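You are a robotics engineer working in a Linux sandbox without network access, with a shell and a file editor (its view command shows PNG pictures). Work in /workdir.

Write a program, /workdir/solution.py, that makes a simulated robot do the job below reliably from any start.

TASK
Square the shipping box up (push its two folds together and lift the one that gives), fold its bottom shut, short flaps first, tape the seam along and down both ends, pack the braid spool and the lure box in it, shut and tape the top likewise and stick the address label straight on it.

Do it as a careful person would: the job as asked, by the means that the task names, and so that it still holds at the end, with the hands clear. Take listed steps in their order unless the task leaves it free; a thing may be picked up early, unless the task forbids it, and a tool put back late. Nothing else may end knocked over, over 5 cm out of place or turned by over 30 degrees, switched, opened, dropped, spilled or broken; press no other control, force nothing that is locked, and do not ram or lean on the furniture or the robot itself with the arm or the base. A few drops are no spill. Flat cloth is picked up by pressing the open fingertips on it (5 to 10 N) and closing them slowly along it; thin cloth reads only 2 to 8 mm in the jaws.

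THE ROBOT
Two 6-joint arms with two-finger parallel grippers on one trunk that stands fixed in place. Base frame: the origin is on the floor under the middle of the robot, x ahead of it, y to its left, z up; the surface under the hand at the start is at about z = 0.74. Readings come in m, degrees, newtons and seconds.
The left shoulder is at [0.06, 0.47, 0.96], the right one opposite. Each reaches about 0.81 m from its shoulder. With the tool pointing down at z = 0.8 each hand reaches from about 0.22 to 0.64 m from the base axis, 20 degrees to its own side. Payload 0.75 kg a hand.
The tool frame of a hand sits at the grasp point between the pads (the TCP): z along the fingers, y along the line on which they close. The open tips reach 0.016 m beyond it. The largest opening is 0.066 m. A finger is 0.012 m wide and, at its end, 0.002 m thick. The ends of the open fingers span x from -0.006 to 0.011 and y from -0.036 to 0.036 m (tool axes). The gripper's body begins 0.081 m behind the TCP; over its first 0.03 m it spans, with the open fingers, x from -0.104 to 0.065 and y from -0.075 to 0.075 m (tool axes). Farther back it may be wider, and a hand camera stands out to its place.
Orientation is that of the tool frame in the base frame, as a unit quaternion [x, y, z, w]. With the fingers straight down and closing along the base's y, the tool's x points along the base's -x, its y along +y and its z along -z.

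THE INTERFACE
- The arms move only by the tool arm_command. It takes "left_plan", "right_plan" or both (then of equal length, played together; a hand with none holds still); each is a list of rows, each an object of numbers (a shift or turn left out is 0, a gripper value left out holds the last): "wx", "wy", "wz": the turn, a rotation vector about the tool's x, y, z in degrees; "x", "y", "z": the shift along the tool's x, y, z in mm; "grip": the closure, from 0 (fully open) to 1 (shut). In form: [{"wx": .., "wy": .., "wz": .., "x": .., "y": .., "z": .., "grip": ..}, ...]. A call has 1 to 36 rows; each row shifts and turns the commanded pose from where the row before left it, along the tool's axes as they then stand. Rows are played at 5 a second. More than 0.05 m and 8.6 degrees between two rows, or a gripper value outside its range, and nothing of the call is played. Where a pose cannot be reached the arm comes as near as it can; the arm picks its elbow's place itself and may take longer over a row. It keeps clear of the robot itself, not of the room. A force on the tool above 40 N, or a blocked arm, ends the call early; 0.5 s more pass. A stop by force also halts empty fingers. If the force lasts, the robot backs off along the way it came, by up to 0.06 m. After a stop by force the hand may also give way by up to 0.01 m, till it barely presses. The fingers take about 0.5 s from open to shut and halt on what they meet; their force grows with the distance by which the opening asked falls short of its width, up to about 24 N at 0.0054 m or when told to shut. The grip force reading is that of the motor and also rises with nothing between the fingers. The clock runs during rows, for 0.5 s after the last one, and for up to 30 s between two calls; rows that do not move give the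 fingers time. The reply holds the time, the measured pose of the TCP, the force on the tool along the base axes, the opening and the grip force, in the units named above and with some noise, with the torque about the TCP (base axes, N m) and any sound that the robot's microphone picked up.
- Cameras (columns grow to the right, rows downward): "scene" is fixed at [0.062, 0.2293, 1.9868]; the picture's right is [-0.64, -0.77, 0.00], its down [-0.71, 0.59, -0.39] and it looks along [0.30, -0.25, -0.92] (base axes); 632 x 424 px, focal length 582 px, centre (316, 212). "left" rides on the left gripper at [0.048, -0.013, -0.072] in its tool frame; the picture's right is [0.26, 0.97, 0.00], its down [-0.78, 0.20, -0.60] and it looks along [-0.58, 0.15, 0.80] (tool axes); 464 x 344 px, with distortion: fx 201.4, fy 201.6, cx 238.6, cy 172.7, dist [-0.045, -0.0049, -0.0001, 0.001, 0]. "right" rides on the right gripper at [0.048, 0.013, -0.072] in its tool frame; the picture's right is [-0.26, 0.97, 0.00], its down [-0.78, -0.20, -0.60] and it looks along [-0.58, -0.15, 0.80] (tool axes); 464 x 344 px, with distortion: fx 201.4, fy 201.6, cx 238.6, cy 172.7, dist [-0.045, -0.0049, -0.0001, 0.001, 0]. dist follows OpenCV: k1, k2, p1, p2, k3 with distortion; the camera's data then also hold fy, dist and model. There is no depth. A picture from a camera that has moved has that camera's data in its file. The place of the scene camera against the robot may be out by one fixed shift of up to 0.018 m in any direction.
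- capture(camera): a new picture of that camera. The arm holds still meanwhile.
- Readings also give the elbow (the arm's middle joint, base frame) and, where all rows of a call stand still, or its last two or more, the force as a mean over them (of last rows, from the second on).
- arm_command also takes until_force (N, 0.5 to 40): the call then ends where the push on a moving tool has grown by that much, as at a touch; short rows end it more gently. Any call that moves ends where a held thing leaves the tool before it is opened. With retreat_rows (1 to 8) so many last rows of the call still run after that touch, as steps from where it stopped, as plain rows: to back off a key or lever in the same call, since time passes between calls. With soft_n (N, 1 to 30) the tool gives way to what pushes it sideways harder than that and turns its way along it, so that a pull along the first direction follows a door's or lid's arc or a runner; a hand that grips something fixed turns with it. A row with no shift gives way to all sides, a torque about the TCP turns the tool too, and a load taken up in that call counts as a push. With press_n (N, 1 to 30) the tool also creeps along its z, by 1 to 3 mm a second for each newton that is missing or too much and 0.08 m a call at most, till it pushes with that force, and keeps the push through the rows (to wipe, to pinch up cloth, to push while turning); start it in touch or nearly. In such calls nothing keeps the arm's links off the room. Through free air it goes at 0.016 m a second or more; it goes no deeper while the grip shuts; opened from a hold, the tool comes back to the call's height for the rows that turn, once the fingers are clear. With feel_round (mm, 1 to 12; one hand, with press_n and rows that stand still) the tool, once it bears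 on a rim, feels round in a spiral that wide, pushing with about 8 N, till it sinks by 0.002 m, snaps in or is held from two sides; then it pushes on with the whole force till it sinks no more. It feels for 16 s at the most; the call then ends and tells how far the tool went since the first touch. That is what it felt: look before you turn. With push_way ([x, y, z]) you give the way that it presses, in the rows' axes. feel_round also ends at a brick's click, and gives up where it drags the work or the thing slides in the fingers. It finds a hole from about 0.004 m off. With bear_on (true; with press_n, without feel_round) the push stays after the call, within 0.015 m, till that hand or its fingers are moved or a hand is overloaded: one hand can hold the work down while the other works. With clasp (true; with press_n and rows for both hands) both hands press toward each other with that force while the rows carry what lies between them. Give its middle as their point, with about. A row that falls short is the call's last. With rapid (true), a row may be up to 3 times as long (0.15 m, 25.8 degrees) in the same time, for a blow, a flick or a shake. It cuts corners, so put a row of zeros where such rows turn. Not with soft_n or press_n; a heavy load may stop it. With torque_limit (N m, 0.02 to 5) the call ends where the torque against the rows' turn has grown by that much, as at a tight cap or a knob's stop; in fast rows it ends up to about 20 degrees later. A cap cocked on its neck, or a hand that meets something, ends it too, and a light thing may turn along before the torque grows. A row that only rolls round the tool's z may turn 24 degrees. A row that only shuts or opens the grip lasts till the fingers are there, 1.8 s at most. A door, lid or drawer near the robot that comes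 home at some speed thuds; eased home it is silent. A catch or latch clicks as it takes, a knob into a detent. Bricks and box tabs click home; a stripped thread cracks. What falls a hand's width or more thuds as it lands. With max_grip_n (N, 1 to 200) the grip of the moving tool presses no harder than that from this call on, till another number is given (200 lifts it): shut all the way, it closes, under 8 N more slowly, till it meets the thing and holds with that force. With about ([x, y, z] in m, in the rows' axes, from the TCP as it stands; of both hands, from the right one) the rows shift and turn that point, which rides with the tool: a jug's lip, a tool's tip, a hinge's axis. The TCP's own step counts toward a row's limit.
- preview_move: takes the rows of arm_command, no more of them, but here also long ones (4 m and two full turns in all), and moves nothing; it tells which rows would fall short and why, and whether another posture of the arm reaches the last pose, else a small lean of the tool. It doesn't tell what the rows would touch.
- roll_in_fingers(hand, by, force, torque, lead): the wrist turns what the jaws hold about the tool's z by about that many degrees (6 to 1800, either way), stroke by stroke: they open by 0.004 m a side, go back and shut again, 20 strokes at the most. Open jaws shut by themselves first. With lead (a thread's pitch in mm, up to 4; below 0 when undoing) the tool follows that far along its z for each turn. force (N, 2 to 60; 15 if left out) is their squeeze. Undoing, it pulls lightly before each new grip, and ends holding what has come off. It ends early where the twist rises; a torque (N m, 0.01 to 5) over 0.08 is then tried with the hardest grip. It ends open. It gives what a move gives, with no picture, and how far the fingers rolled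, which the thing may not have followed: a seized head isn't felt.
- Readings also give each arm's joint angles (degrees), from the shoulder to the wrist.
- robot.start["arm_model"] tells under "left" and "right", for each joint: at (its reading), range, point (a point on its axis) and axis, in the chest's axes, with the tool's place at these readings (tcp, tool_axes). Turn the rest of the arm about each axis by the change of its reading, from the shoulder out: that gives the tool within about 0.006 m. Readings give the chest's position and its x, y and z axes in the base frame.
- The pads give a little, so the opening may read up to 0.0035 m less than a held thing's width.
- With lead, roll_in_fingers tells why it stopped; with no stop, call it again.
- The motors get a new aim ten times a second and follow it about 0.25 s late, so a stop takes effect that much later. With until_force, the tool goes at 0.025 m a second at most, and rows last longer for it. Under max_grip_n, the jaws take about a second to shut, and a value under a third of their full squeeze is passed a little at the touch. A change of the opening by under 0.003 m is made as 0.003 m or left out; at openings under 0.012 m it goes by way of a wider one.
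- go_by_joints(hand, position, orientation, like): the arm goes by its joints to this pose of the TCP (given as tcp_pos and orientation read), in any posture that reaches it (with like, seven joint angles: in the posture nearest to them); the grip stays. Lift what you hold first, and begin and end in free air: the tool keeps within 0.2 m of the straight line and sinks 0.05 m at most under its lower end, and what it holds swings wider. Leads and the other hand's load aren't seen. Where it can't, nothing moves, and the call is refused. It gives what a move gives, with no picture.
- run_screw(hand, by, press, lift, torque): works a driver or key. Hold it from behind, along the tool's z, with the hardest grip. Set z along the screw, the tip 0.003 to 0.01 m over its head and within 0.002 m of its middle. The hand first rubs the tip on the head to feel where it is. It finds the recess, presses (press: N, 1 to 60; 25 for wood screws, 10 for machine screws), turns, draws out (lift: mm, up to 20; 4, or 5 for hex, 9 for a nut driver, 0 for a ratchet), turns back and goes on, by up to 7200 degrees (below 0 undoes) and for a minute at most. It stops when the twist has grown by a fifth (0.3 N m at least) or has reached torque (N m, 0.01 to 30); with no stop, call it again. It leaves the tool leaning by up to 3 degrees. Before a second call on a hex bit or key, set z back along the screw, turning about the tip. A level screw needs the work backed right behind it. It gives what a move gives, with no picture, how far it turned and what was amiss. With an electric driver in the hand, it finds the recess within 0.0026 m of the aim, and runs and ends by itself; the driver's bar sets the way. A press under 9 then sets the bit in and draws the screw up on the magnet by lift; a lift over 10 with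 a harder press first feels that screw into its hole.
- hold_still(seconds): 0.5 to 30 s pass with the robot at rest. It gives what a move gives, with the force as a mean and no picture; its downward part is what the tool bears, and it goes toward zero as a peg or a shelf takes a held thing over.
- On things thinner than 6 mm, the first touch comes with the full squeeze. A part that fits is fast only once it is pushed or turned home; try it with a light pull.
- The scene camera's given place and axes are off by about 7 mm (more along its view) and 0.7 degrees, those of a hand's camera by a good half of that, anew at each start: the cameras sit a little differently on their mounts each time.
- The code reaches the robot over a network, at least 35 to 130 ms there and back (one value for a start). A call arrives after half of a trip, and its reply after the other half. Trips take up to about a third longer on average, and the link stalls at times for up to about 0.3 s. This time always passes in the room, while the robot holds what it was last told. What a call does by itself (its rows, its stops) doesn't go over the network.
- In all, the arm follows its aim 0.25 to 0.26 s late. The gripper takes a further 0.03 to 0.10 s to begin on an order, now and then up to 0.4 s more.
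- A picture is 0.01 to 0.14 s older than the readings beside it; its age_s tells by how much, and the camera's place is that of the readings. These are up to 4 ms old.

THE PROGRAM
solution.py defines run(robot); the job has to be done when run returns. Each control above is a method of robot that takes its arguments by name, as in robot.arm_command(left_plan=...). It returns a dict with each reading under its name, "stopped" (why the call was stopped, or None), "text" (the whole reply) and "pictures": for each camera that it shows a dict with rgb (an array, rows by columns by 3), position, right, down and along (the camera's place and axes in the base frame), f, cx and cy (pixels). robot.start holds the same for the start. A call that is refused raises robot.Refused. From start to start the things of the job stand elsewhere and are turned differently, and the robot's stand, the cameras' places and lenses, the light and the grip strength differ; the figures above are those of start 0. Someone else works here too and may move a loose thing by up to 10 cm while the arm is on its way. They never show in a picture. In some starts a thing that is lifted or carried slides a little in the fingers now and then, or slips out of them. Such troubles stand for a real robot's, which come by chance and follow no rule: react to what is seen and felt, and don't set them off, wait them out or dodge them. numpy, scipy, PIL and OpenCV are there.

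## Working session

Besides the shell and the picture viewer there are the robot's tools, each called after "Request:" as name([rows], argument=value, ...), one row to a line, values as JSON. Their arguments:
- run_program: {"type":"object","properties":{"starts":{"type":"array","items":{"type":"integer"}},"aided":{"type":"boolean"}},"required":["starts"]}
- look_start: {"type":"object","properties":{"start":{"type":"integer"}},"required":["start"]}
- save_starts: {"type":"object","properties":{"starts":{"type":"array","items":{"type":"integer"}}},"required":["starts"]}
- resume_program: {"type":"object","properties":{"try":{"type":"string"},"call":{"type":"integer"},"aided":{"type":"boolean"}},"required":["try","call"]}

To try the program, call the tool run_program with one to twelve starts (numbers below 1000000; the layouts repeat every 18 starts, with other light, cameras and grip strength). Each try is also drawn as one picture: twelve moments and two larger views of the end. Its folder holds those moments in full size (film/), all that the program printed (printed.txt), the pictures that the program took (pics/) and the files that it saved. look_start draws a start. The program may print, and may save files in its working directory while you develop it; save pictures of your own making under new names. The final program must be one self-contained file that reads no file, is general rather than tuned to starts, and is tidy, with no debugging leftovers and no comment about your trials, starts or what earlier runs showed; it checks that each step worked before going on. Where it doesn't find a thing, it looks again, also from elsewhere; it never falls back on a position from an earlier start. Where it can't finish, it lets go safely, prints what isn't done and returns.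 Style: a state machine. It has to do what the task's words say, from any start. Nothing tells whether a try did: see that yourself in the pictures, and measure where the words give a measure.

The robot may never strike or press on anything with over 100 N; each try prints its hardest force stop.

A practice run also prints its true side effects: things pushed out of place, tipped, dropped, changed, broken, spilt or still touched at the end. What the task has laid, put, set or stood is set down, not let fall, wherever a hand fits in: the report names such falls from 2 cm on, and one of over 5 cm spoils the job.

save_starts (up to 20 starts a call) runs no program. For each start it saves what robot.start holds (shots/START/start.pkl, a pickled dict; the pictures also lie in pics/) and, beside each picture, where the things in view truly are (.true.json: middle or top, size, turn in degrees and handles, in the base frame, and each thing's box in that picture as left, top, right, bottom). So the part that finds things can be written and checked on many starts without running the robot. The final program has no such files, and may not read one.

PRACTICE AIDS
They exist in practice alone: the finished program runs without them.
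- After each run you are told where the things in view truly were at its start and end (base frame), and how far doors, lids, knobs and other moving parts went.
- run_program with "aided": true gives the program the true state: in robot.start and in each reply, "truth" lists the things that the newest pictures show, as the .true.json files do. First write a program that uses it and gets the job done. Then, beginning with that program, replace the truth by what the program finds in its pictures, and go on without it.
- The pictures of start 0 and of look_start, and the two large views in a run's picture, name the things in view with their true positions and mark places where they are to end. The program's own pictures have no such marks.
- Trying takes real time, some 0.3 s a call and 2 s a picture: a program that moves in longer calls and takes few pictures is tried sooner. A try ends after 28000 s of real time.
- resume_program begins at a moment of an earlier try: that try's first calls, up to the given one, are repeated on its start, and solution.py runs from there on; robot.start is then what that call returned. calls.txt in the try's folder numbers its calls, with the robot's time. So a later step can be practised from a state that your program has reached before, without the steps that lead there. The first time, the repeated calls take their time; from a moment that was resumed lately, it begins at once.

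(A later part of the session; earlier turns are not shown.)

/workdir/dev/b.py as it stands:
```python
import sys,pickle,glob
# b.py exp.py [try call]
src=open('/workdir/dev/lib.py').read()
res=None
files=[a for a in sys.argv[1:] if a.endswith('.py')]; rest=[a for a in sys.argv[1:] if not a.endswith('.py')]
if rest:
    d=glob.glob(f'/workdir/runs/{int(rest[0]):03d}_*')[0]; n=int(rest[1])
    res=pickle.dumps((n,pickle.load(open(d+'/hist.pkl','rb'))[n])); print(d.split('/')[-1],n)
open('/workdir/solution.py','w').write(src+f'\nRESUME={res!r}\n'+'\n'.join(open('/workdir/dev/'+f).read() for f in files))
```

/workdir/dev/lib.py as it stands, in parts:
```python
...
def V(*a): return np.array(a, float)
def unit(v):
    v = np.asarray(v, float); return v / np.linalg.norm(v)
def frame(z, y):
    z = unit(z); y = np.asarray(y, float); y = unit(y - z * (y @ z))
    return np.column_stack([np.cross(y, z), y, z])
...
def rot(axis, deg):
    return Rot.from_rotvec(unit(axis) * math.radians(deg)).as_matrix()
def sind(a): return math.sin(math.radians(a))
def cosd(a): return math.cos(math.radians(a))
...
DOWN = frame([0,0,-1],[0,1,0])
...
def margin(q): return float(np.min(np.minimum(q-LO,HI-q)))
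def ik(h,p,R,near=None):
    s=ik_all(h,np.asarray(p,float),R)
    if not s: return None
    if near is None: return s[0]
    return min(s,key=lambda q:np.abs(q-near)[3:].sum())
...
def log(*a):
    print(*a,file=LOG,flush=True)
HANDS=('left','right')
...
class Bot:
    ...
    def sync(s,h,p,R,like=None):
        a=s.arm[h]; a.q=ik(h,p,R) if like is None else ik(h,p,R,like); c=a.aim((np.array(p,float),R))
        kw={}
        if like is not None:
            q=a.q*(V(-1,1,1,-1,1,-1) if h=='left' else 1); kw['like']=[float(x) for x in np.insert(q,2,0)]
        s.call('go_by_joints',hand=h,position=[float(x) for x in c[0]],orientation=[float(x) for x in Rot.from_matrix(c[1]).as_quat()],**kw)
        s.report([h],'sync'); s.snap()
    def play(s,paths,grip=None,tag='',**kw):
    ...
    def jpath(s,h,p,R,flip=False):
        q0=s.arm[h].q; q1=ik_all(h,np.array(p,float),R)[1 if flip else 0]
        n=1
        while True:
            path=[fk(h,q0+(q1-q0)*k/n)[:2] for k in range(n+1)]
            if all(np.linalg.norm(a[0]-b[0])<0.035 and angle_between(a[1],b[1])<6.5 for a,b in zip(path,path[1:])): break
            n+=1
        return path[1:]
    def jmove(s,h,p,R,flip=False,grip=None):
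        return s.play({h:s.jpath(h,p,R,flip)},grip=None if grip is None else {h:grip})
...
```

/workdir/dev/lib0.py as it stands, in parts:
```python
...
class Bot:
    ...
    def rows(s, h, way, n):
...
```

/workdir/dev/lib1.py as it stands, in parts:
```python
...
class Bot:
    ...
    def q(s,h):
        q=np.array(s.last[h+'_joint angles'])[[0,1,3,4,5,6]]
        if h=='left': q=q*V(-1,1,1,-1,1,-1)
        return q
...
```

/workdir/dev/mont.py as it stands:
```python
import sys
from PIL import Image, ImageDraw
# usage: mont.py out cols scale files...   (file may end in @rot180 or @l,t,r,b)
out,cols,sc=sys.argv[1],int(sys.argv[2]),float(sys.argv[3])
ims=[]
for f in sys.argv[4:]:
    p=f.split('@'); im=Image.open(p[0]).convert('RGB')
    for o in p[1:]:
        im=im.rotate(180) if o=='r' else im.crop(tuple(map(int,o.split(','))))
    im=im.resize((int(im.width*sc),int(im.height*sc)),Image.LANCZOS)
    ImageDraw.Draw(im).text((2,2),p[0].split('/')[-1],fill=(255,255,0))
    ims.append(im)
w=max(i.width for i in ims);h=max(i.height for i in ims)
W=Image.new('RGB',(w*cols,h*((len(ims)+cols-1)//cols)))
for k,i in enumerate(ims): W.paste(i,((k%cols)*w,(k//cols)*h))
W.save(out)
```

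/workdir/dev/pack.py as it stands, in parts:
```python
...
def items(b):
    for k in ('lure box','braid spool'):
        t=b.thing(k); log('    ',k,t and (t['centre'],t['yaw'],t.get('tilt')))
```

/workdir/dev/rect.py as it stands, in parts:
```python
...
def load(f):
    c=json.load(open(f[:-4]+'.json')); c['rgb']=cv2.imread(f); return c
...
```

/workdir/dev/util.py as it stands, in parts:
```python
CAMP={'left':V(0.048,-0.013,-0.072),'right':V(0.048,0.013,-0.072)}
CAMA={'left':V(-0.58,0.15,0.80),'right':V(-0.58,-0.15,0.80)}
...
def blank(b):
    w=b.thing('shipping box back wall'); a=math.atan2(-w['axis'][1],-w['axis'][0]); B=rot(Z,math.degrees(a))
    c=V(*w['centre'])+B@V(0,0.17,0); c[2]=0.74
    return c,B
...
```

View /tmp/a.png

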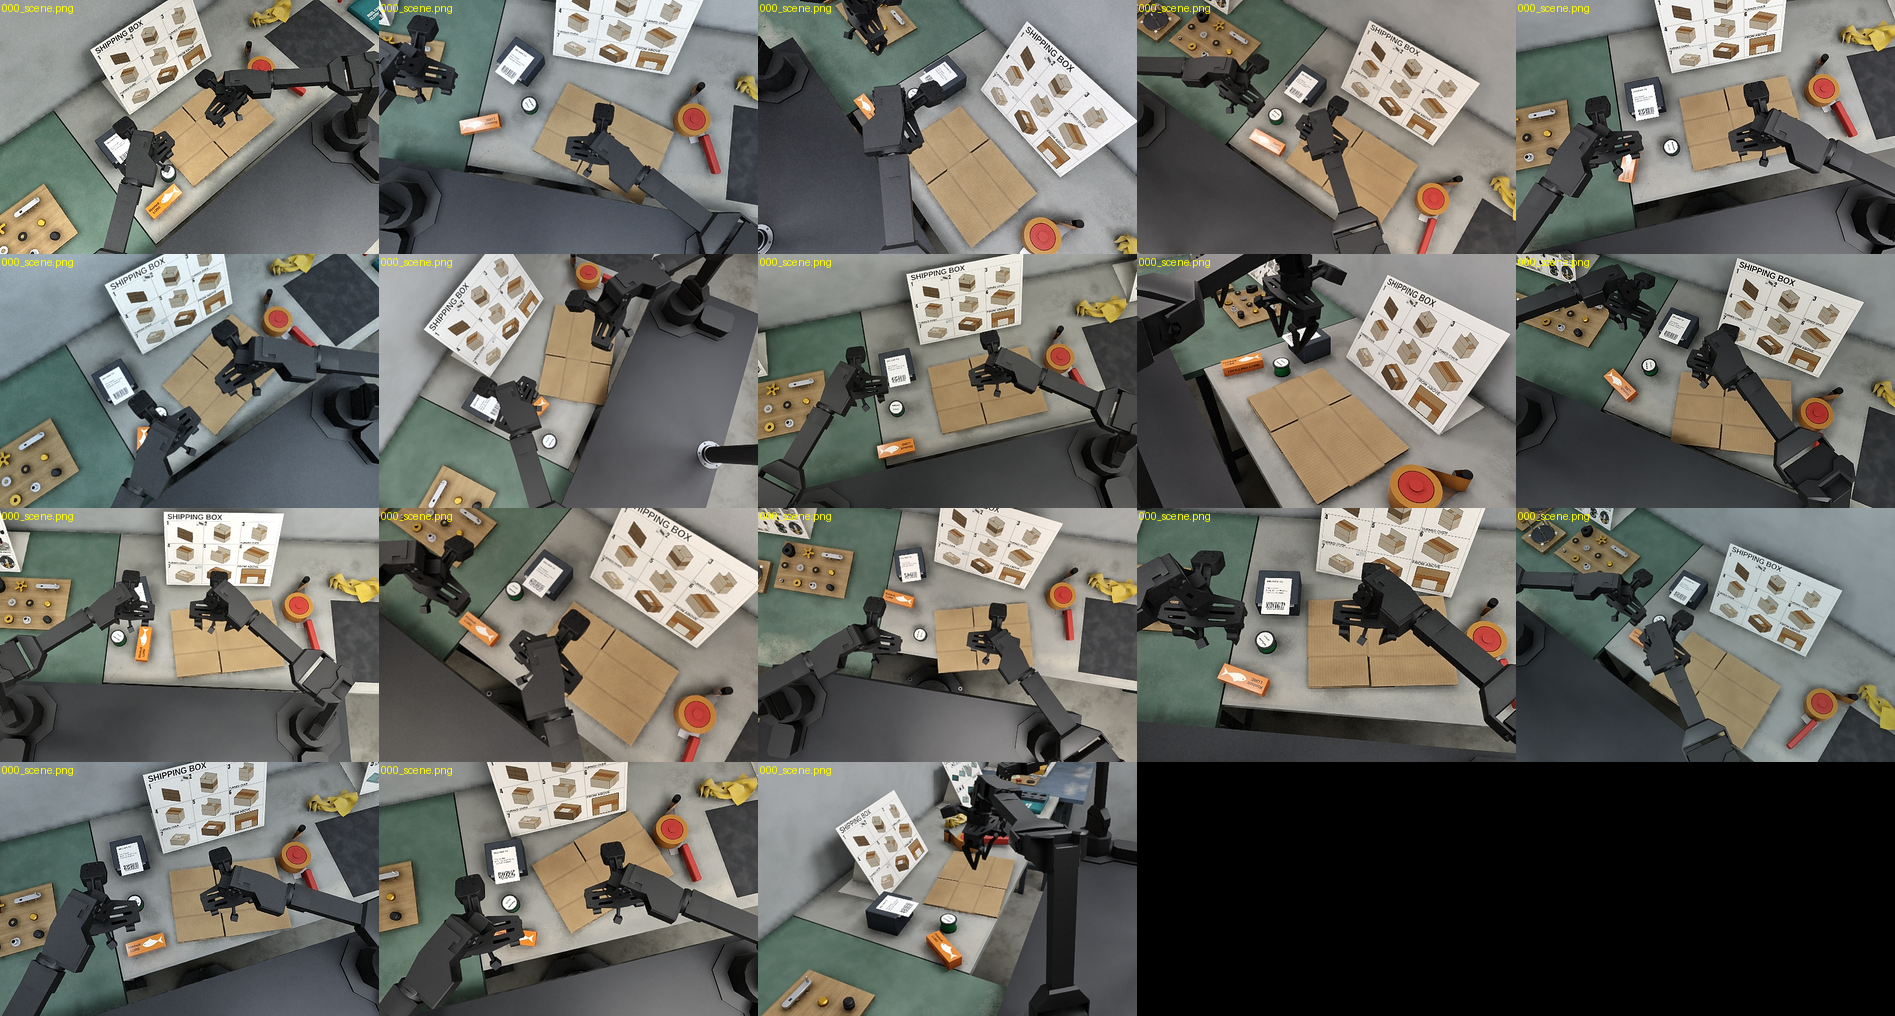

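```bash
cd /workdir/dev; cat > f4.py <<'E'
def exp(b):
    c,B=blank(b); mid=c+B@V(0,-0.085,0.01); rng=np.random.default_rng(1); data=[]
    PARK={'left':V(0.30,0.42,1.05),'right':V(0.30,-0.52,1.08)}
    for h in HANDS: b.sync(h,PARK[h],DOWN)
    def cap(cam):
        p=b.cap(cam); data.append((cam,p,{k:v for k,v in b.last.items() if k not in('pictures','truth','text')},None if cam=='scene' else b.arm[cam].way.copy()))
    cap('scene')
    for h in HANDS:
        n=0
        while n<22:
            el=rng.uniform(35,88); az=rng.uniform(0,360); a=V(cosd(el)*cosd(az),cosd(el)*sind(az),-sind(el))
            a0=unit(rot(V(-CAMA[h][1],CAMA[h][0],0),16)@CAMA[h])
            R=frame(a,X)@rot(Z,rng.uniform(0,360))@frame(a0,X).T
            p=mid-a*rng.uniform(0.33,0.42)-R@CAMP[h]; q=ik(h,p,R)
            if q is None or margin(q)<10 or q[2]<30: continue
            path=b.jpath(h,p,R)
            pts=np.array([P+Rr@V(x,y,z) for P,Rr in path for x,y,z in((0,0,.016),(.07,0,-.09),(-.11,0,-.13),(0,.075,-.09),(0,-.075,-.09))])
            sg=1 if h=='left' else -1
            if pts[:,2].min()<0.88 or pts[:,0].max()>0.62 or pts[:,0].min()<0.12 or (pts[:,1]*sg).min()<-0.28 or np.abs(q-b.arm[h].q).max()>150 or q[4]<20: continue
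            b.play({h:path}); cap(h); n+=1
        b.jmove(h,PARK[h],DOWN)
    pickle.dump((c,B,data),open('cal.pkl','wb'))
E
python3 b.py util.py f4.py
```

```text
(no output)
```

Request:
run_program(starts=[4,0,16], aided=true)

```text
start 4: the program ran to its end; ended at 251 s after 102 calls; force stops 0; side effects: none; picture: runs/067_start4/film.png
truly, at the start (base frame, m): shipping box middle [0.45, -0.09, 0.742], turned -90.0 degrees; braid spool middle [0.41, 0.085, 0.76], turned -173.0 degrees; shipping box inside top [0.405, -0.09, 0.828], turned -90.0 degrees; lure box middle [0.389, 0.234, 0.757], turned -20.0 degrees; address label middle [0.57, 0.14, 0.815], turned -90.0 degrees; shipping box front bottom flap middle [0.356, -0.09, 0.742], turned to 0.0 degrees (shut 90.0, open 0.0); shipping box left bottom flap middle [0.36, -0.055, 0.749], turned to 0.0 degrees (shut 90.0, open 0.0); shipping box back bottom flap middle [0.356, -0.26, 0.752], turned to 0.0 degrees (shut 90.0, open 0.0); shipping box left wall middle [0.45, -0.055, 0.749], turned to 2.0 degrees (shut 90.0, open 0.0); shipping box back wall middle [0.45, -0.26, 0.752], turned to 178.0 degrees (shut 90.0, open 0.0); label feeder middle [0.596, 0.14, 0.777], turned -90.0 degrees; shipping box left top flap middle [0.54, -0.055, 0.749], turned to 0.0 degrees (shut 90.0, open 0.0); shipping box front top flap middle [0.544, -0.09, 0.742], turned to 0.0 degrees (shut 90.0, open 0.0); shipping box back top flap middle [0.544, -0.26, 0.752], turned to 0.0 degrees (shut 90.0, open 0.0); black crank grip middle [0.48, 0.485, 0.766], turned -90.0 degrees; gold cap nut middle [0.55, 0.5, 0.757], turned -90.0 degrees
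truly, at the end (base frame, m): braid spool middle [0.41, 0.085, 0.76], turned -173.0 degrees; shipping box inside top [0.405, -0.09, 0.828], turned -90.0 degrees; lure box middle [0.389, 0.234, 0.757], turned -20.0 degrees; address label middle [0.57, 0.14, 0.815], turned -90.0 degrees; black crank grip middle [0.48, 0.485, 0.766], turned -90.0 degrees; red tape gun middle [0.464, -0.491, 0.769], turned 10.0 degrees; flanged drag sleeve middle [0.48, 0.57, 0.759], turned -90.0 degrees; gold cap nut middle [0.55, 0.5, 0.757], turned -90.0 degrees; black drag washer middle [0.55, 0.57, 0.759], turned -90.0 degrees; shipping box back bottom flap middle [0.356, -0.26, 0.752], turned to 0.0 degrees (shut 90.0, open 0.0); parts board middle [0.555, 0.585, 0.751], turned -90.0 degrees; crank arm middle [0.623, 0.51, 0.772], turned 180.0 degrees; shipping box back wall middle [0.45, -0.26, 0.752], turned to 178.0 degrees (shut 90.0, open 0.0)
truly, parts that move: shipping box front bottom flap turns from 90 (shut) to 0 (open) degrees: 0 at the start, 0 to 0 on the way, 0 at the end; shipping box left bottom flap turns from 90 (shut) to 0 (open) degrees: 0 at the start, 0 to 0 on the way, 0 at the end; shipping box back bottom flap turns from 90 (shut) to 0 (open) degrees: 0 at the start, 0 to 0 on the way, 0 at the end; shipping box left wall turns from 90 (shut) to 0 (open) degrees: 2 at the start, 2 to 2 on the way, 2 at the end; shipping box back wall turns from 90 (shut) to 0 (open) degrees: 178 at the start, 178 to 178 on the way, 178 at the end; shipping box left top flap turns from 90 (shut) to 0 (open) degrees: 0 at the start, 0 to 0 on the way, 0 at the end; shipping box front top flap turns from 90 (shut) to 0 (open) degrees: 0 at the start, 0 to 0 on the way, 0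 at the end; shipping box back top flap turns from 90 (shut) to 0 (open) degrees: 0 at the start, 0 to 0 on the way, 0 at the end

start 0: the program ran to its end; ended at 284 s after 107 calls; force stops 0; side effects: none; picture: runs/067_start0/film.png
truly, at the start (base frame, m): shipping box middle [0.4, -0.09, 0.742], turned -90.0 degrees; braid spool middle [0.358, 0.067, 0.76], turned -87.0 degrees; shipping box inside top [0.355, -0.09, 0.828], turned -90.0 degrees; lure box middle [0.29, 0.14, 0.757], turned -87.0 degrees; address label middle [0.52, 0.14, 0.815], turned -90.0 degrees; shipping box front bottom flap middle [0.306, -0.09, 0.742], turned to 0.0 degrees (shut 90.0, open 0.0); shipping box left bottom flap middle [0.31, -0.055, 0.749], turned to 0.0 degrees (shut 90.0, open 0.0); shipping box back bottom flap middle [0.306, -0.26, 0.752], turned to 0.0 degrees (shut 90.0, open 0.0); shipping box left wall middle [0.4, -0.055, 0.749], turned to 2.0 degrees (shut 90.0, open 0.0); shipping box back wall middle [0.4, -0.26, 0.752], turned to 178.0 degrees (shut 90.0, open 0.0); shipping box front top flap middle [0.494, -0.09, 0.742], turned to 0.0 degrees (shut 90.0, open 0.0); shipping box left top flap middle [0.49, -0.055, 0.749], turned to 0.0 degrees (shut 90.0, open 0.0); shipping box back top flap middle [0.494, -0.26, 0.752], turned to 0.0 degrees (shut 90.0, open 0.0); label feeder middle [0.546, 0.14, 0.777], turned -90.0 degrees; red tape gun middle [0.414, -0.491, 0.769], turned 10.0 degrees; leaflet middle [0.734, -0.175, 0.873], turned -90.0 degrees
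truly, at the end (base frame, m): braid spool middle [0.358, 0.067, 0.76], turned -87.0 degrees; shipping box inside top [0.355, -0.09, 0.828], turned -90.0 degrees; lure box middle [0.29, 0.14, 0.757], turned -87.0 degrees; address label middle [0.52, 0.14, 0.815], turned -90.0 degrees; red tape gun middle [0.414, -0.491, 0.769], turned 10.0 degrees; gold cap nut middle [0.5, 0.5, 0.757], turned -90.0 degrees; black drag washer middle [0.5, 0.57, 0.759], turned -90.0 degrees; shipping box right bottom flap middle [0.31, -0.295, 0.745], turned to -0.0 degrees (shut 90.0, open 0.0); parts board middle [0.505, 0.585, 0.751], turned -90.0 degrees; crank arm middle [0.573, 0.51, 0.772], turned 180.0 degrees; shipping box back bottom flap middle [0.306, -0.26, 0.752], turned to 0.0 degrees (shut 90.0, open 0.0); shipping box back wall middle [0.4, -0.26, 0.752], turned to 178.0 degrees (shut 90.0, open 0.0)
truly, parts that move: shipping box front bottom flap turns from 90 (shut) to 0 (open) degrees: 0 at the start, 0 to 0 on the way, 0 at the end; shipping box left bottom flap turns from 90 (shut) to 0 (open) degrees: 0 at the start, 0 to 0 on the way, 0 at the end; shipping box back bottom flap turns from 90 (shut) to 0 (open) degrees: 0 at the start, 0 to 0 on the way, 0 at the end; shipping box left wall turns from 90 (shut) to 0 (open) degrees: 2 at the start, 2 to 2 on the way, 2 at the end; shipping box back wall turns from 90 (shut) to 0 (open) degrees: 178 at the start, 178 to 178 on the way, 178 at the end; shipping box front top flap turns from 90 (shut) to 0 (open) degrees: 0 at the start, 0 to 0 on the way, 0 at the end; shipping box left top flap turns from 90 (shut) to 0 (open) degrees: 0 at the start, 0 to 0 on the way, 0 at the end; shipping box back top flap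 turns from 90 (shut) to 0 (open) degrees: 0 at the start, 0 to 0 on the way, 0 at the end

start 16: the program ran to its end; ended at 249 s after 102 calls; force stops 0; side effects: none; picture: runs/067_start16/film.png
truly, at the start (base frame, m): braid spool middle [0.438, 0.17, 0.76], turned 127.0 degrees; shipping box inside top [0.42, -0.087, 0.828], turned -73.0 degrees; lure box middle [0.329, 0.174, 0.757], turned -110.0 degrees; address label middle [0.553, 0.155, 0.815], turned -93.0 degrees; shipping box left bottom flap middle [0.367, -0.066, 0.749], turned to 0.0 degrees (shut 90.0, open 0.0); shipping box front bottom flap middle [0.373, -0.101, 0.742], turned to 0.0 degrees (shut 90.0, open 0.0); shipping box left wall middle [0.453, -0.04, 0.749], turned to 2.0 degrees (shut 90.0, open 0.0); shipping box back bottom flap middle [0.423, -0.263, 0.752], turned to 0.0 degrees (shut 90.0, open 0.0); shipping box back wall middle [0.513, -0.236, 0.752], turned to 178.0 degrees (shut 90.0, open 0.0); shipping box left top flap middle [0.539, -0.014, 0.749], turned to 0.0 degrees (shut 90.0, open 0.0); shipping box front top flap middle [0.553, -0.046, 0.742], turned to 0.0 degrees (shut 90.0, open 0.0); shipping box back top flap middle [0.602, -0.209, 0.752], turned to 0.0 degrees (shut 90.0, open 0.0); label feeder middle [0.579, 0.153, 0.777], turned -93.0 degrees; red tape gun middle [0.524, -0.423, 0.769], turned 3.0 degrees
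truly, at the end (base frame, m): braid spool middle [0.438, 0.17, 0.76], turned 127.0 degrees; shipping box inside top [0.42, -0.087, 0.828], turned -73.0 degrees; lure box middle [0.329, 0.174, 0.757], turned -110.0 degrees; address label middle [0.553, 0.155, 0.815], turned -93.0 degrees; black crank grip middle [0.48, 0.535, 0.766], turned -90.0 degrees; gold cap nut middle [0.55, 0.55, 0.757], turned -90.0 degrees; red tape gun middle [0.524, -0.423, 0.769], turned 3.0 degrees; shipping box back bottom flap middle [0.423, -0.263, 0.752], turned to 0.0 degrees (shut 90.0, open 0.0)
truly, parts that move: shipping box left bottom flap turns from 90 (shut) to 0 (open) degrees: 0 at the start, 0 to 0 on the way, 0 at the end; shipping box front bottom flap turns from 90 (shut) to 0 (open) degrees: 0 at the start, 0 to 0 on the way, 0 at the end; shipping box left wall turns from 90 (shut) to 0 (open) degrees: 2 at the start, 2 to 2 on the way, 2 at the end; shipping box back bottom flap turns from 90 (shut) to 0 (open) degrees: 0 at the start, 0 to 0 on the way, 0 at the end; shipping box back wall turns from 90 (shut) to 0 (open) degrees: 178 at the start, 178 to 178 on the way, 178 at the end; shipping box left top flap turns from 90 (shut) to 0 (open) degrees: 0 at the start, 0 to 0 on the way, 0 at the end; shipping box front top flap turns from 90 (shut) to 0 (open) degrees: 0 at the start, 0 to 0 on the way, 0 at the end; shipping box back top flap turns from 90 (shut) to 0 (open) degrees: 0 at the start, 0 to 0 on the way, 0 at the end
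```

```bash
cd /workdir/dev; cat > see.py <<'E'
from lib import *
def rotv(v): return Rot.from_rotvec(v).as_matrix()
class Picture:
    def __init__(s,cam,d,tint=None):
        s.cam=cam; s.f=float(d['f']); s.c=V(d['cx'],d['cy']); img=np.asarray(d['rgb'])
        if d.get('dist') is not None:
            K=np.array([[d['f'],0,d['cx']],[0,d.get('fy',d['f']),d['cy']],[0,0,1]]); N=K.copy(); N[1,1]=s.f
            img=cv2.undistort(img,K,np.array(d['dist'],float),None,N)
        s.rgb=img; s.size=V(img.shape[1],img.shape[0])
        u,_,vt=np.linalg.svd(np.column_stack([d['right'],d['down'],d['along']])); s.R=u@vt; s.p=np.array(d['position'],float)
        f=cv2.GaussianBlur(img.astype('f4'),(0,0),0.7)
        s.tint=s.grey(f) if tint is None else tint
        f=s.bal=f*s.tint; s.lum=f.mean(2)
        s.tan=np.clip((f[...,0]-f[...,2])/(f[...,0]+f[...,2]+14)/0.2,0,1)*(f[...,0]>f[...,1])
    @staticmethod
    def grey(f):
        px=f[::2,::2].reshape(-1,3); px=px[(px.min(1)>60)&(px.max(1)<245)]
        l=np.log(px[:,[0,2]]/px[:,[1]]); m=np.zeros(2)
        for r in (0.22,0.12,0.06): m=np.median(l[np.linalg.norm(l-m,axis=1)<r],0)
        return np.exp(-V(m[0],0,m[1])).astype('f4')
    def project(s,P,pose=None):
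        p,R=pose or (s.p,s.R); d=(P-p)@R
        return s.c+s.f*d[...,:2]/np.maximum(d[...,2:],1e-3)
    def rays(s,uv,pose=None):
        R=(pose or (s.p,s.R))[1]; return np.concatenate([(uv-s.c)/s.f,np.ones(uv.shape[:-1]+(1,))],-1)@R.T
def sample(img,uv): return cv2.remap(img,uv[...,0].astype('f4'),uv[...,1].astype('f4'),cv2.INTER_LINEAR,borderMode=cv2.BORDER_REPLICATE)
WALLS='flbr'
def panels(c,B,al,flaps):
    """middles, axes and half sizes of the four walls, the four bottom flaps and the four top flaps"""
    A=V(0,-.12,0.002); D=V(0,.12,0.002); d=V(0,-cosd(al),sind(al))*0.17; ring=[A,D,D+d,A+d,A]; W=[]; F=[[],[]]
    for i in range(4):
        p,q=ring[i],ring[i+1]; L=np.linalg.norm(q-p); t=(q-p)/L; n=V(0,-t[2],t[1]); m=(p+q)/2-n*0.002
        W.append((m,np.array([X,t,n]).T,(.0505,L/2,.002)))
        for e,sg in enumerate((-1,1)):
            a=flaps[4*e+i]; f=sg*X*cosd(a)+n*sind(a); hinge,size=((0.051,0.085),(0.047,0.085))[i%2]
            F[e].append((m+sg*X*hinge+f*size/2,np.array([f,t,n*cosd(a)-sg*X*sind(a)]).T,(size/2,L/2-.003,.002)))
    m,A,e=(np.array(x) for x in zip(*(W+F[0]+F[1])))
    return c+m@B.T,B@A,e
def hits(o,D,boxes):
    """distance along each ray to the nearest box, inf where it meets none"""
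    m,A,e=boxes; o=np.einsum('bi,bij->bj',o-m,A)[:,None]; d=D@A; d=np.where(np.abs(d)<1e-9,1e-9,d)
    t1=(-e[:,None]-o)/d; t2=(e[:,None]-o)/d; near=np.minimum(t1,t2).max(2); far=np.maximum(t1,t2).min(2)
    return np.where((near<=far)&(far>0),near,np.inf).min(0)
def edge_points(boxes,pitch=0.012):
    ids,loc,way=[],[],[]
    for b,e in enumerate(boxes[2]):
        for ax in range(3):
            if e[ax]<0.005: continue
            t=np.linspace(-1,1,int(2*e[ax]/pitch)+2)[1:-1]
            for s1 in (-1,1):
                for s2 in (-1,1):
                    l=np.zeros((len(t),3)); l[:,ax]=t; l[:,(ax+1)%3]=s1; l[:,(ax+2)%3]=s2
                    ids+=[b]*len(t); loc.append(l*e); way+=[ax]*len(t)
    return np.array(ids),np.vstack(loc),np.array(way)
def placed(boxes,ids,loc): return boxes[0][ids]+np.einsum('nij,nj->ni',boxes[1][ids],loc)
def outline(pic,pose,boxes,screens=None):
    ids,loc,way=edge_points(boxes); P=placed(boxes,ids,loc); uv=pic.project(P,pose); depth=(P-pose[0])@pose[1][:,2]
    ok=(depth>0.04)&(uv>4).all(1)&(uv<pic.size-5).all(1); ids,loc,way,P,uv,depth=(x[ok] for x in (ids,loc,way,P,uv,depth))
    t=pic.project(P+boxes[1][ids,:,way]*1e-4,pose)-uv; n=t[:,::-1]*V(1,-1)/(np.linalg.norm(t,axis=1,keepdims=True)+1e-12)
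    free=lambda k,bx=boxes:np.isinf(hits(pose[0],pic.rays(uv+k*n,pose),bx))
    a,b=free(0.05),free(-0.05); n[b]*=-1; ok=a!=b; ids,loc,uv,n,depth=(x[ok] for x in (ids,loc,uv,n,depth))
    ok=free(2)&free(5)&~free(-2)&~free(-4)
    if screens is not None: ok&=hits(pose[0],pic.rays(uv,pose),screens)>depth
    return ids[ok],loc[ok],uv[ok],n[ok]
def find_edges(pic,uv,n,reach):
    k=np.arange(-reach-3,reach+3.1,0.5); pts=uv[:,None]+k[None,:,None]*n[:,None]; v=sample(pic.tan,pts)
    cs=np.cumsum(np.pad(v,((0,0),(1,0))),1); step=(2*cs[:,6:-6]-cs[:,:-12]-cs[:,12:])/6; kk=(k[5:-6]+k[6:-5])/2
    j=np.argmax(step-0.25*(kk/reach)**2,1); i=np.arange(len(j)); j=np.clip(j,1,len(kk)-2)
    a,b,c=step[i,j-1],step[i,j],step[i,j+1]; off=kk[j]+0.5*np.clip(0.5*(a-c)/np.minimum(a-2*b+c,-1e-6),-1,1)
    return uv+off[:,None]*n,b>0.45
def bx(x0,x1,y0,y1,z0,z1): return (V(x0+x1,y0+y1,z0+z1)/2,np.eye(3),V(x1-x0,y1-y0,z1-z0)/2)
def finger_boxes(w):
    o=[bx(-.03,.03,-.08,.08,-.11,-.078)]
    for s in (1,-1):
        for z0,z1,t,x in ((-.01,.019,.009,.012),(-.035,-.01,.018,.02),(-.08,-.035,.04,.027)):
            o.append(bx(-x,x,*sorted((s*(w/2-.003),s*(w/2+t))),z0,z1))
    return o
def stack(bs,p=np.zeros(3),R=np.eye(3)):
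    m,A,e=(np.array(x) for x in zip(*bs)); return p+m@R.T,R@A,e
def solve(res,x,eps=1e-5,loops=2):
    for _ in range(loops):
        r,w=res(x,True); J=np.column_stack([(res(x+eps*e,False)-r)/eps for e in np.eye(len(x))])
        H=J.T@(J*w[:,None]); x=x-np.linalg.solve(H,J.T@(w*r))
    return x,H
def draw(pic,uv,hit,ok,name,scale=2):
    im=cv2.resize(pic.rgb[...,::-1],None,fx=scale,fy=scale)
    for a,b,o in zip(uv,hit,ok):
        cv2.circle(im,tuple(int(x) for x in (a+.5)*scale),2,(0,255,0) if o else (0,0,255),-1)
        if o: cv2.line(im,tuple(int(x) for x in (a+.5)*scale),tuple(int(x) for x in (b+.5)*scale),(255,0,0),1)
    cv2.imwrite(name,im)
E
cat > cal1.py <<'E'
from see import *
import sys,glob
CAMP={'left':V(0.048,-0.013,-0.072),'right':V(0.048,0.013,-0.072)}
out={}
for d in sorted(glob.glob('/workdir/runs/067_*')):
    c,B,data=pickle.load(open(d+'/cal.pkl','rb')); c=c+Z*0.002; box=panels(c,B,2,np.zeros(8)); rows=[]
    for i,(cam,p,rd,way) in enumerate(data):
        pic=Picture(cam,p); x=np.zeros(6); t0=time.time()
        pose=lambda x:(pic.p+x[:3],rotv(x[3:])@pic.R)
        for reach in (30,20,10,5,3,3):
            ps=pose(x); scr=None
            if cam!='scene':
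                Rt=Rot.from_quat(rd[cam+'_orientation']).as_matrix(); Rt=rotv(x[3:])@Rt; scr=stack(finger_boxes(0.066),ps[0]-Rt@CAMP[cam],Rt)
            ids,loc,uv,n=outline(pic,ps,box,scr); hit,ok=find_edges(pic,uv,n,reach); P=placed(box,ids,loc)[ok]
            def res(x,w):
                r=np.r_[((pic.project(P,pose(x))-hit[ok])*n[ok]).sum(1),x/V(.02,.02,.02,.1,.1,.1)]
                if not w: return r
                w=1/(1+(r/(reach/4))**2); w[-6:]=1; return r,w
            x,H=solve(res,x,loops=3)
        r=res(x,False)[:-6]; sd=np.sqrt(np.diag(np.linalg.inv(H)))*0.5
        if d.endswith('4') and i<16: draw(pic,uv,hit,ok,f'/tmp/c{i:02d}.png',1)
        if d.endswith('4'): print(cam,ok.sum(),len(ok),f'{np.sqrt(np.mean(r**2)):.2f}',(x[:3]*1000).round(),np.degrees(x[3:]).round(1),(sd[:3]*1000).round(1),f'{time.time()-t0:.1f}s')
        rows.append((cam,rd,way,(pic.p,pic.R),pose(x),H,ok.mean(),np.sqrt(np.mean(r**2))))
    out[d]=rows
pickle.dump(out,open('/tmp/cal1.pkl','wb'))
E
python3 cal1.py; python3 mont.py /tmp/a.png 4 0.9 /tmp/c0[1-9].png /tmp/c1[0-2].png
```

```text
scene 110 110 0.19 [15. -0. -9.] [0.  0.8 0.2] [4.7 4.9 2.2] 0.0s
left 51 53 0.12 [8. 5. 4.] [0.6 2.1 1.7] [4.1 3.5 4. ] 0.0s
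left 74 74 0.19 [ 9.  5. 11.] [-0.1  1.9  0.2] [1.2 0.7 1.6] 0.0s
left 69 69 0.17 [ 6. 10.  3.] [0.3 1.1 1.4] [1.2 2.1 1.1] 0.0s
left 41 42 0.20 [-0.  8. -0.] [0.3 0.5 2. ] [6.6 2.  5.7] 0.0s
left 50 50 0.12 [-4.  4.  2.] [0.6 0.6 1.5] [7.  4.4 1. ] 0.0s
left 84 85 0.22 [3. 4. 8.] [-0.1  1.6  0.6] [1.1 0.4 2. ] 0.0s
left 33 33 0.11 [1. 8. 1.] [0.4 1.2 1. ] [6.2 6.3 1.7] 0.0s
left 38 38 0.35 [-2. -0.  2.] [0.3 0.9 1.7] [7.4 9.3 1. ] 0.0s
left 53 53 0.19 [7. 8. 7.] [0.4 1.3 0.3] [2.9 4.1 3.6] 0.0s
left 52 52 0.12 [0. 9. 3.] [0.3 1.5 1.9] [2.7 1.  1. ] 0.0s
left 33 34 0.09 [1. 0. 1.] [0.6 0.7 2.2] [7.1 9.6 5.1] 0.0s
left 49 50 0.17 [ 2. 11. -1.] [0.3 0.7 1.2] [7.1 2.3 2.6] 0.0s
left 76 76 0.16 [6. 7. 2.] [-0.   0.7  2.1] [0.5 2.1 0.8] 0.0s
left 81 81 0.15 [-4.  4.  5.] [0.7 1.  1.8] [0.9 0.7 1.6] 0.0s
left 37 37 0.13 [-2. -0.  1.] [0.6 1.3 1.6] [5.5 9.7 6.1] 0.0s
left 64 64 0.18 [7. 9. 4.] [-0.4  0.9  1.7] [1.1 2.1 2.3] 0.0s
left 41 41 0.13 [ 3. 14.  1.] [-0.2  0.3  1.3] [3.7 3.5 3.5] 0.0s
left 65 66 0.23 [-1.  9.  3.] [0.2 1.5 1.1] [2.3 0.6 0.6] 0.0s
left 71 72 0.19 [5. 9. 2.] [0.1 1.  1.7] [0.8 1.9 0.8] 0.0s
left 41 42 0.11 [-0. -0.  1.] [0.7 1.  1.6] [7.2 9.8 4.4] 0.0s
left 68 69 0.41 [-4.  9.  8.] [ 0.2  0.4 -0. ] [1.7 1.  2.6] 0.0s
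left 38 38 0.32 [-0.  0.  1.] [0.4 1.  1.8] [7.8 9.8 2.9] 0.0s
right 48 48 0.14 [ 4.  2. -5.] [-2.1 -0.1  0. ] [4.8 1.5 1. ] 0.0s
right 59 59 0.28 [ 7. -0. -3.] [-2.7 -1.5  0.9] [0.7 2.5 1.3] 0.0s
right 51 51 0.14 [ 6.  7. -8.] [-2.7  2.   1.9] [4.1 3.8 1.5] 0.0s
right 52 52 0.20 [  6.   5. -11.] [-3.1  0.8  0.4] [3.3 2.3 1. ] 0.0s
right 45 45 0.22 [ 6.  3. -3.] [-2.9 -1.8  0.2] [1.1 2.9 0.8] 0.0s
right 38 38 0.12 [ 4.  0. -3.] [-1.4 -1.8  0.3] [8.  9.8 2.4] 0.0s
right 47 47 0.38 [ 4. -0. -3.] [-2.5  0.3  1.8] [0.5 2.6 2.5] 0.0s
right 56 56 0.17 [5. 1. 2.] [-1.  -2.1  0.1] [1.9 1.8 1. ] 0.0s
right 58 58 0.19 [-4.  4.  2.] [-3.5  0.1 -0.4] [1.3 0.6 1.2] 0.0s
right 32 32 0.14 [ 4. -3. -5.] [-1.2 -1.1  0.3] [8.4 5.5 0.9] 0.0s
right 47 47 0.18 [-1. -9.  3.] [ 0.5 -3.3  1.8] [2.5 5.7 5.4] 0.0s
right 44 44 0.13 [-3. -0.  0.] [-2.1 -2.8 -0.6] [6.8 3.5 1.1] 0.0s
right 84 84 0.22 [-1.  6.  3.] [-3.6  0.5 -0.3] [1.8 1.  1.3] 0.0s
right 49 49 0.30 [ 8. -2.  4.] [-2.7  0.7  1.5] [1.6 3.5 7. ] 0.0s
right 64 64 0.25 [ 5.  4. -1.] [-3.3  1.3  0.9] [2.7 1.1 1.7] 0.0s
right 78 78 0.18 [ 8.  4. -3.] [-3.4  0.6  0.6] [3.2 2.1 2.4] 0.0s
right 39 39 0.18 [  2.   3. -11.] [-2.3  0.7  1.1] [5.8 6.6 3.6] 0.0s
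right 53 53 0.27 [ 6.  1. -5.] [-3.1 -0.9  0.2] [5.6 3.2 6.6] 0.0s
right 55 55 0.17 [ 7.  5. -9.] [-3.3  0.   0.5] [3.4 2.3 2.2] 0.0s
right 84 84 0.22 [-2.  7.  2.] [-3.4  0.2 -0.7] [1.8 1.2 1.2] 0.0s
right 65 65 0.21 [5. 3. 0.] [-2.7 -0.8 -0.6] [5.  3.4 2.3] 0.0s
right 46 46 0.15 [-4. -1.  1.] [-1.9 -2.4 -1.1] [5.9 3.6 0.8] 0.0s
```

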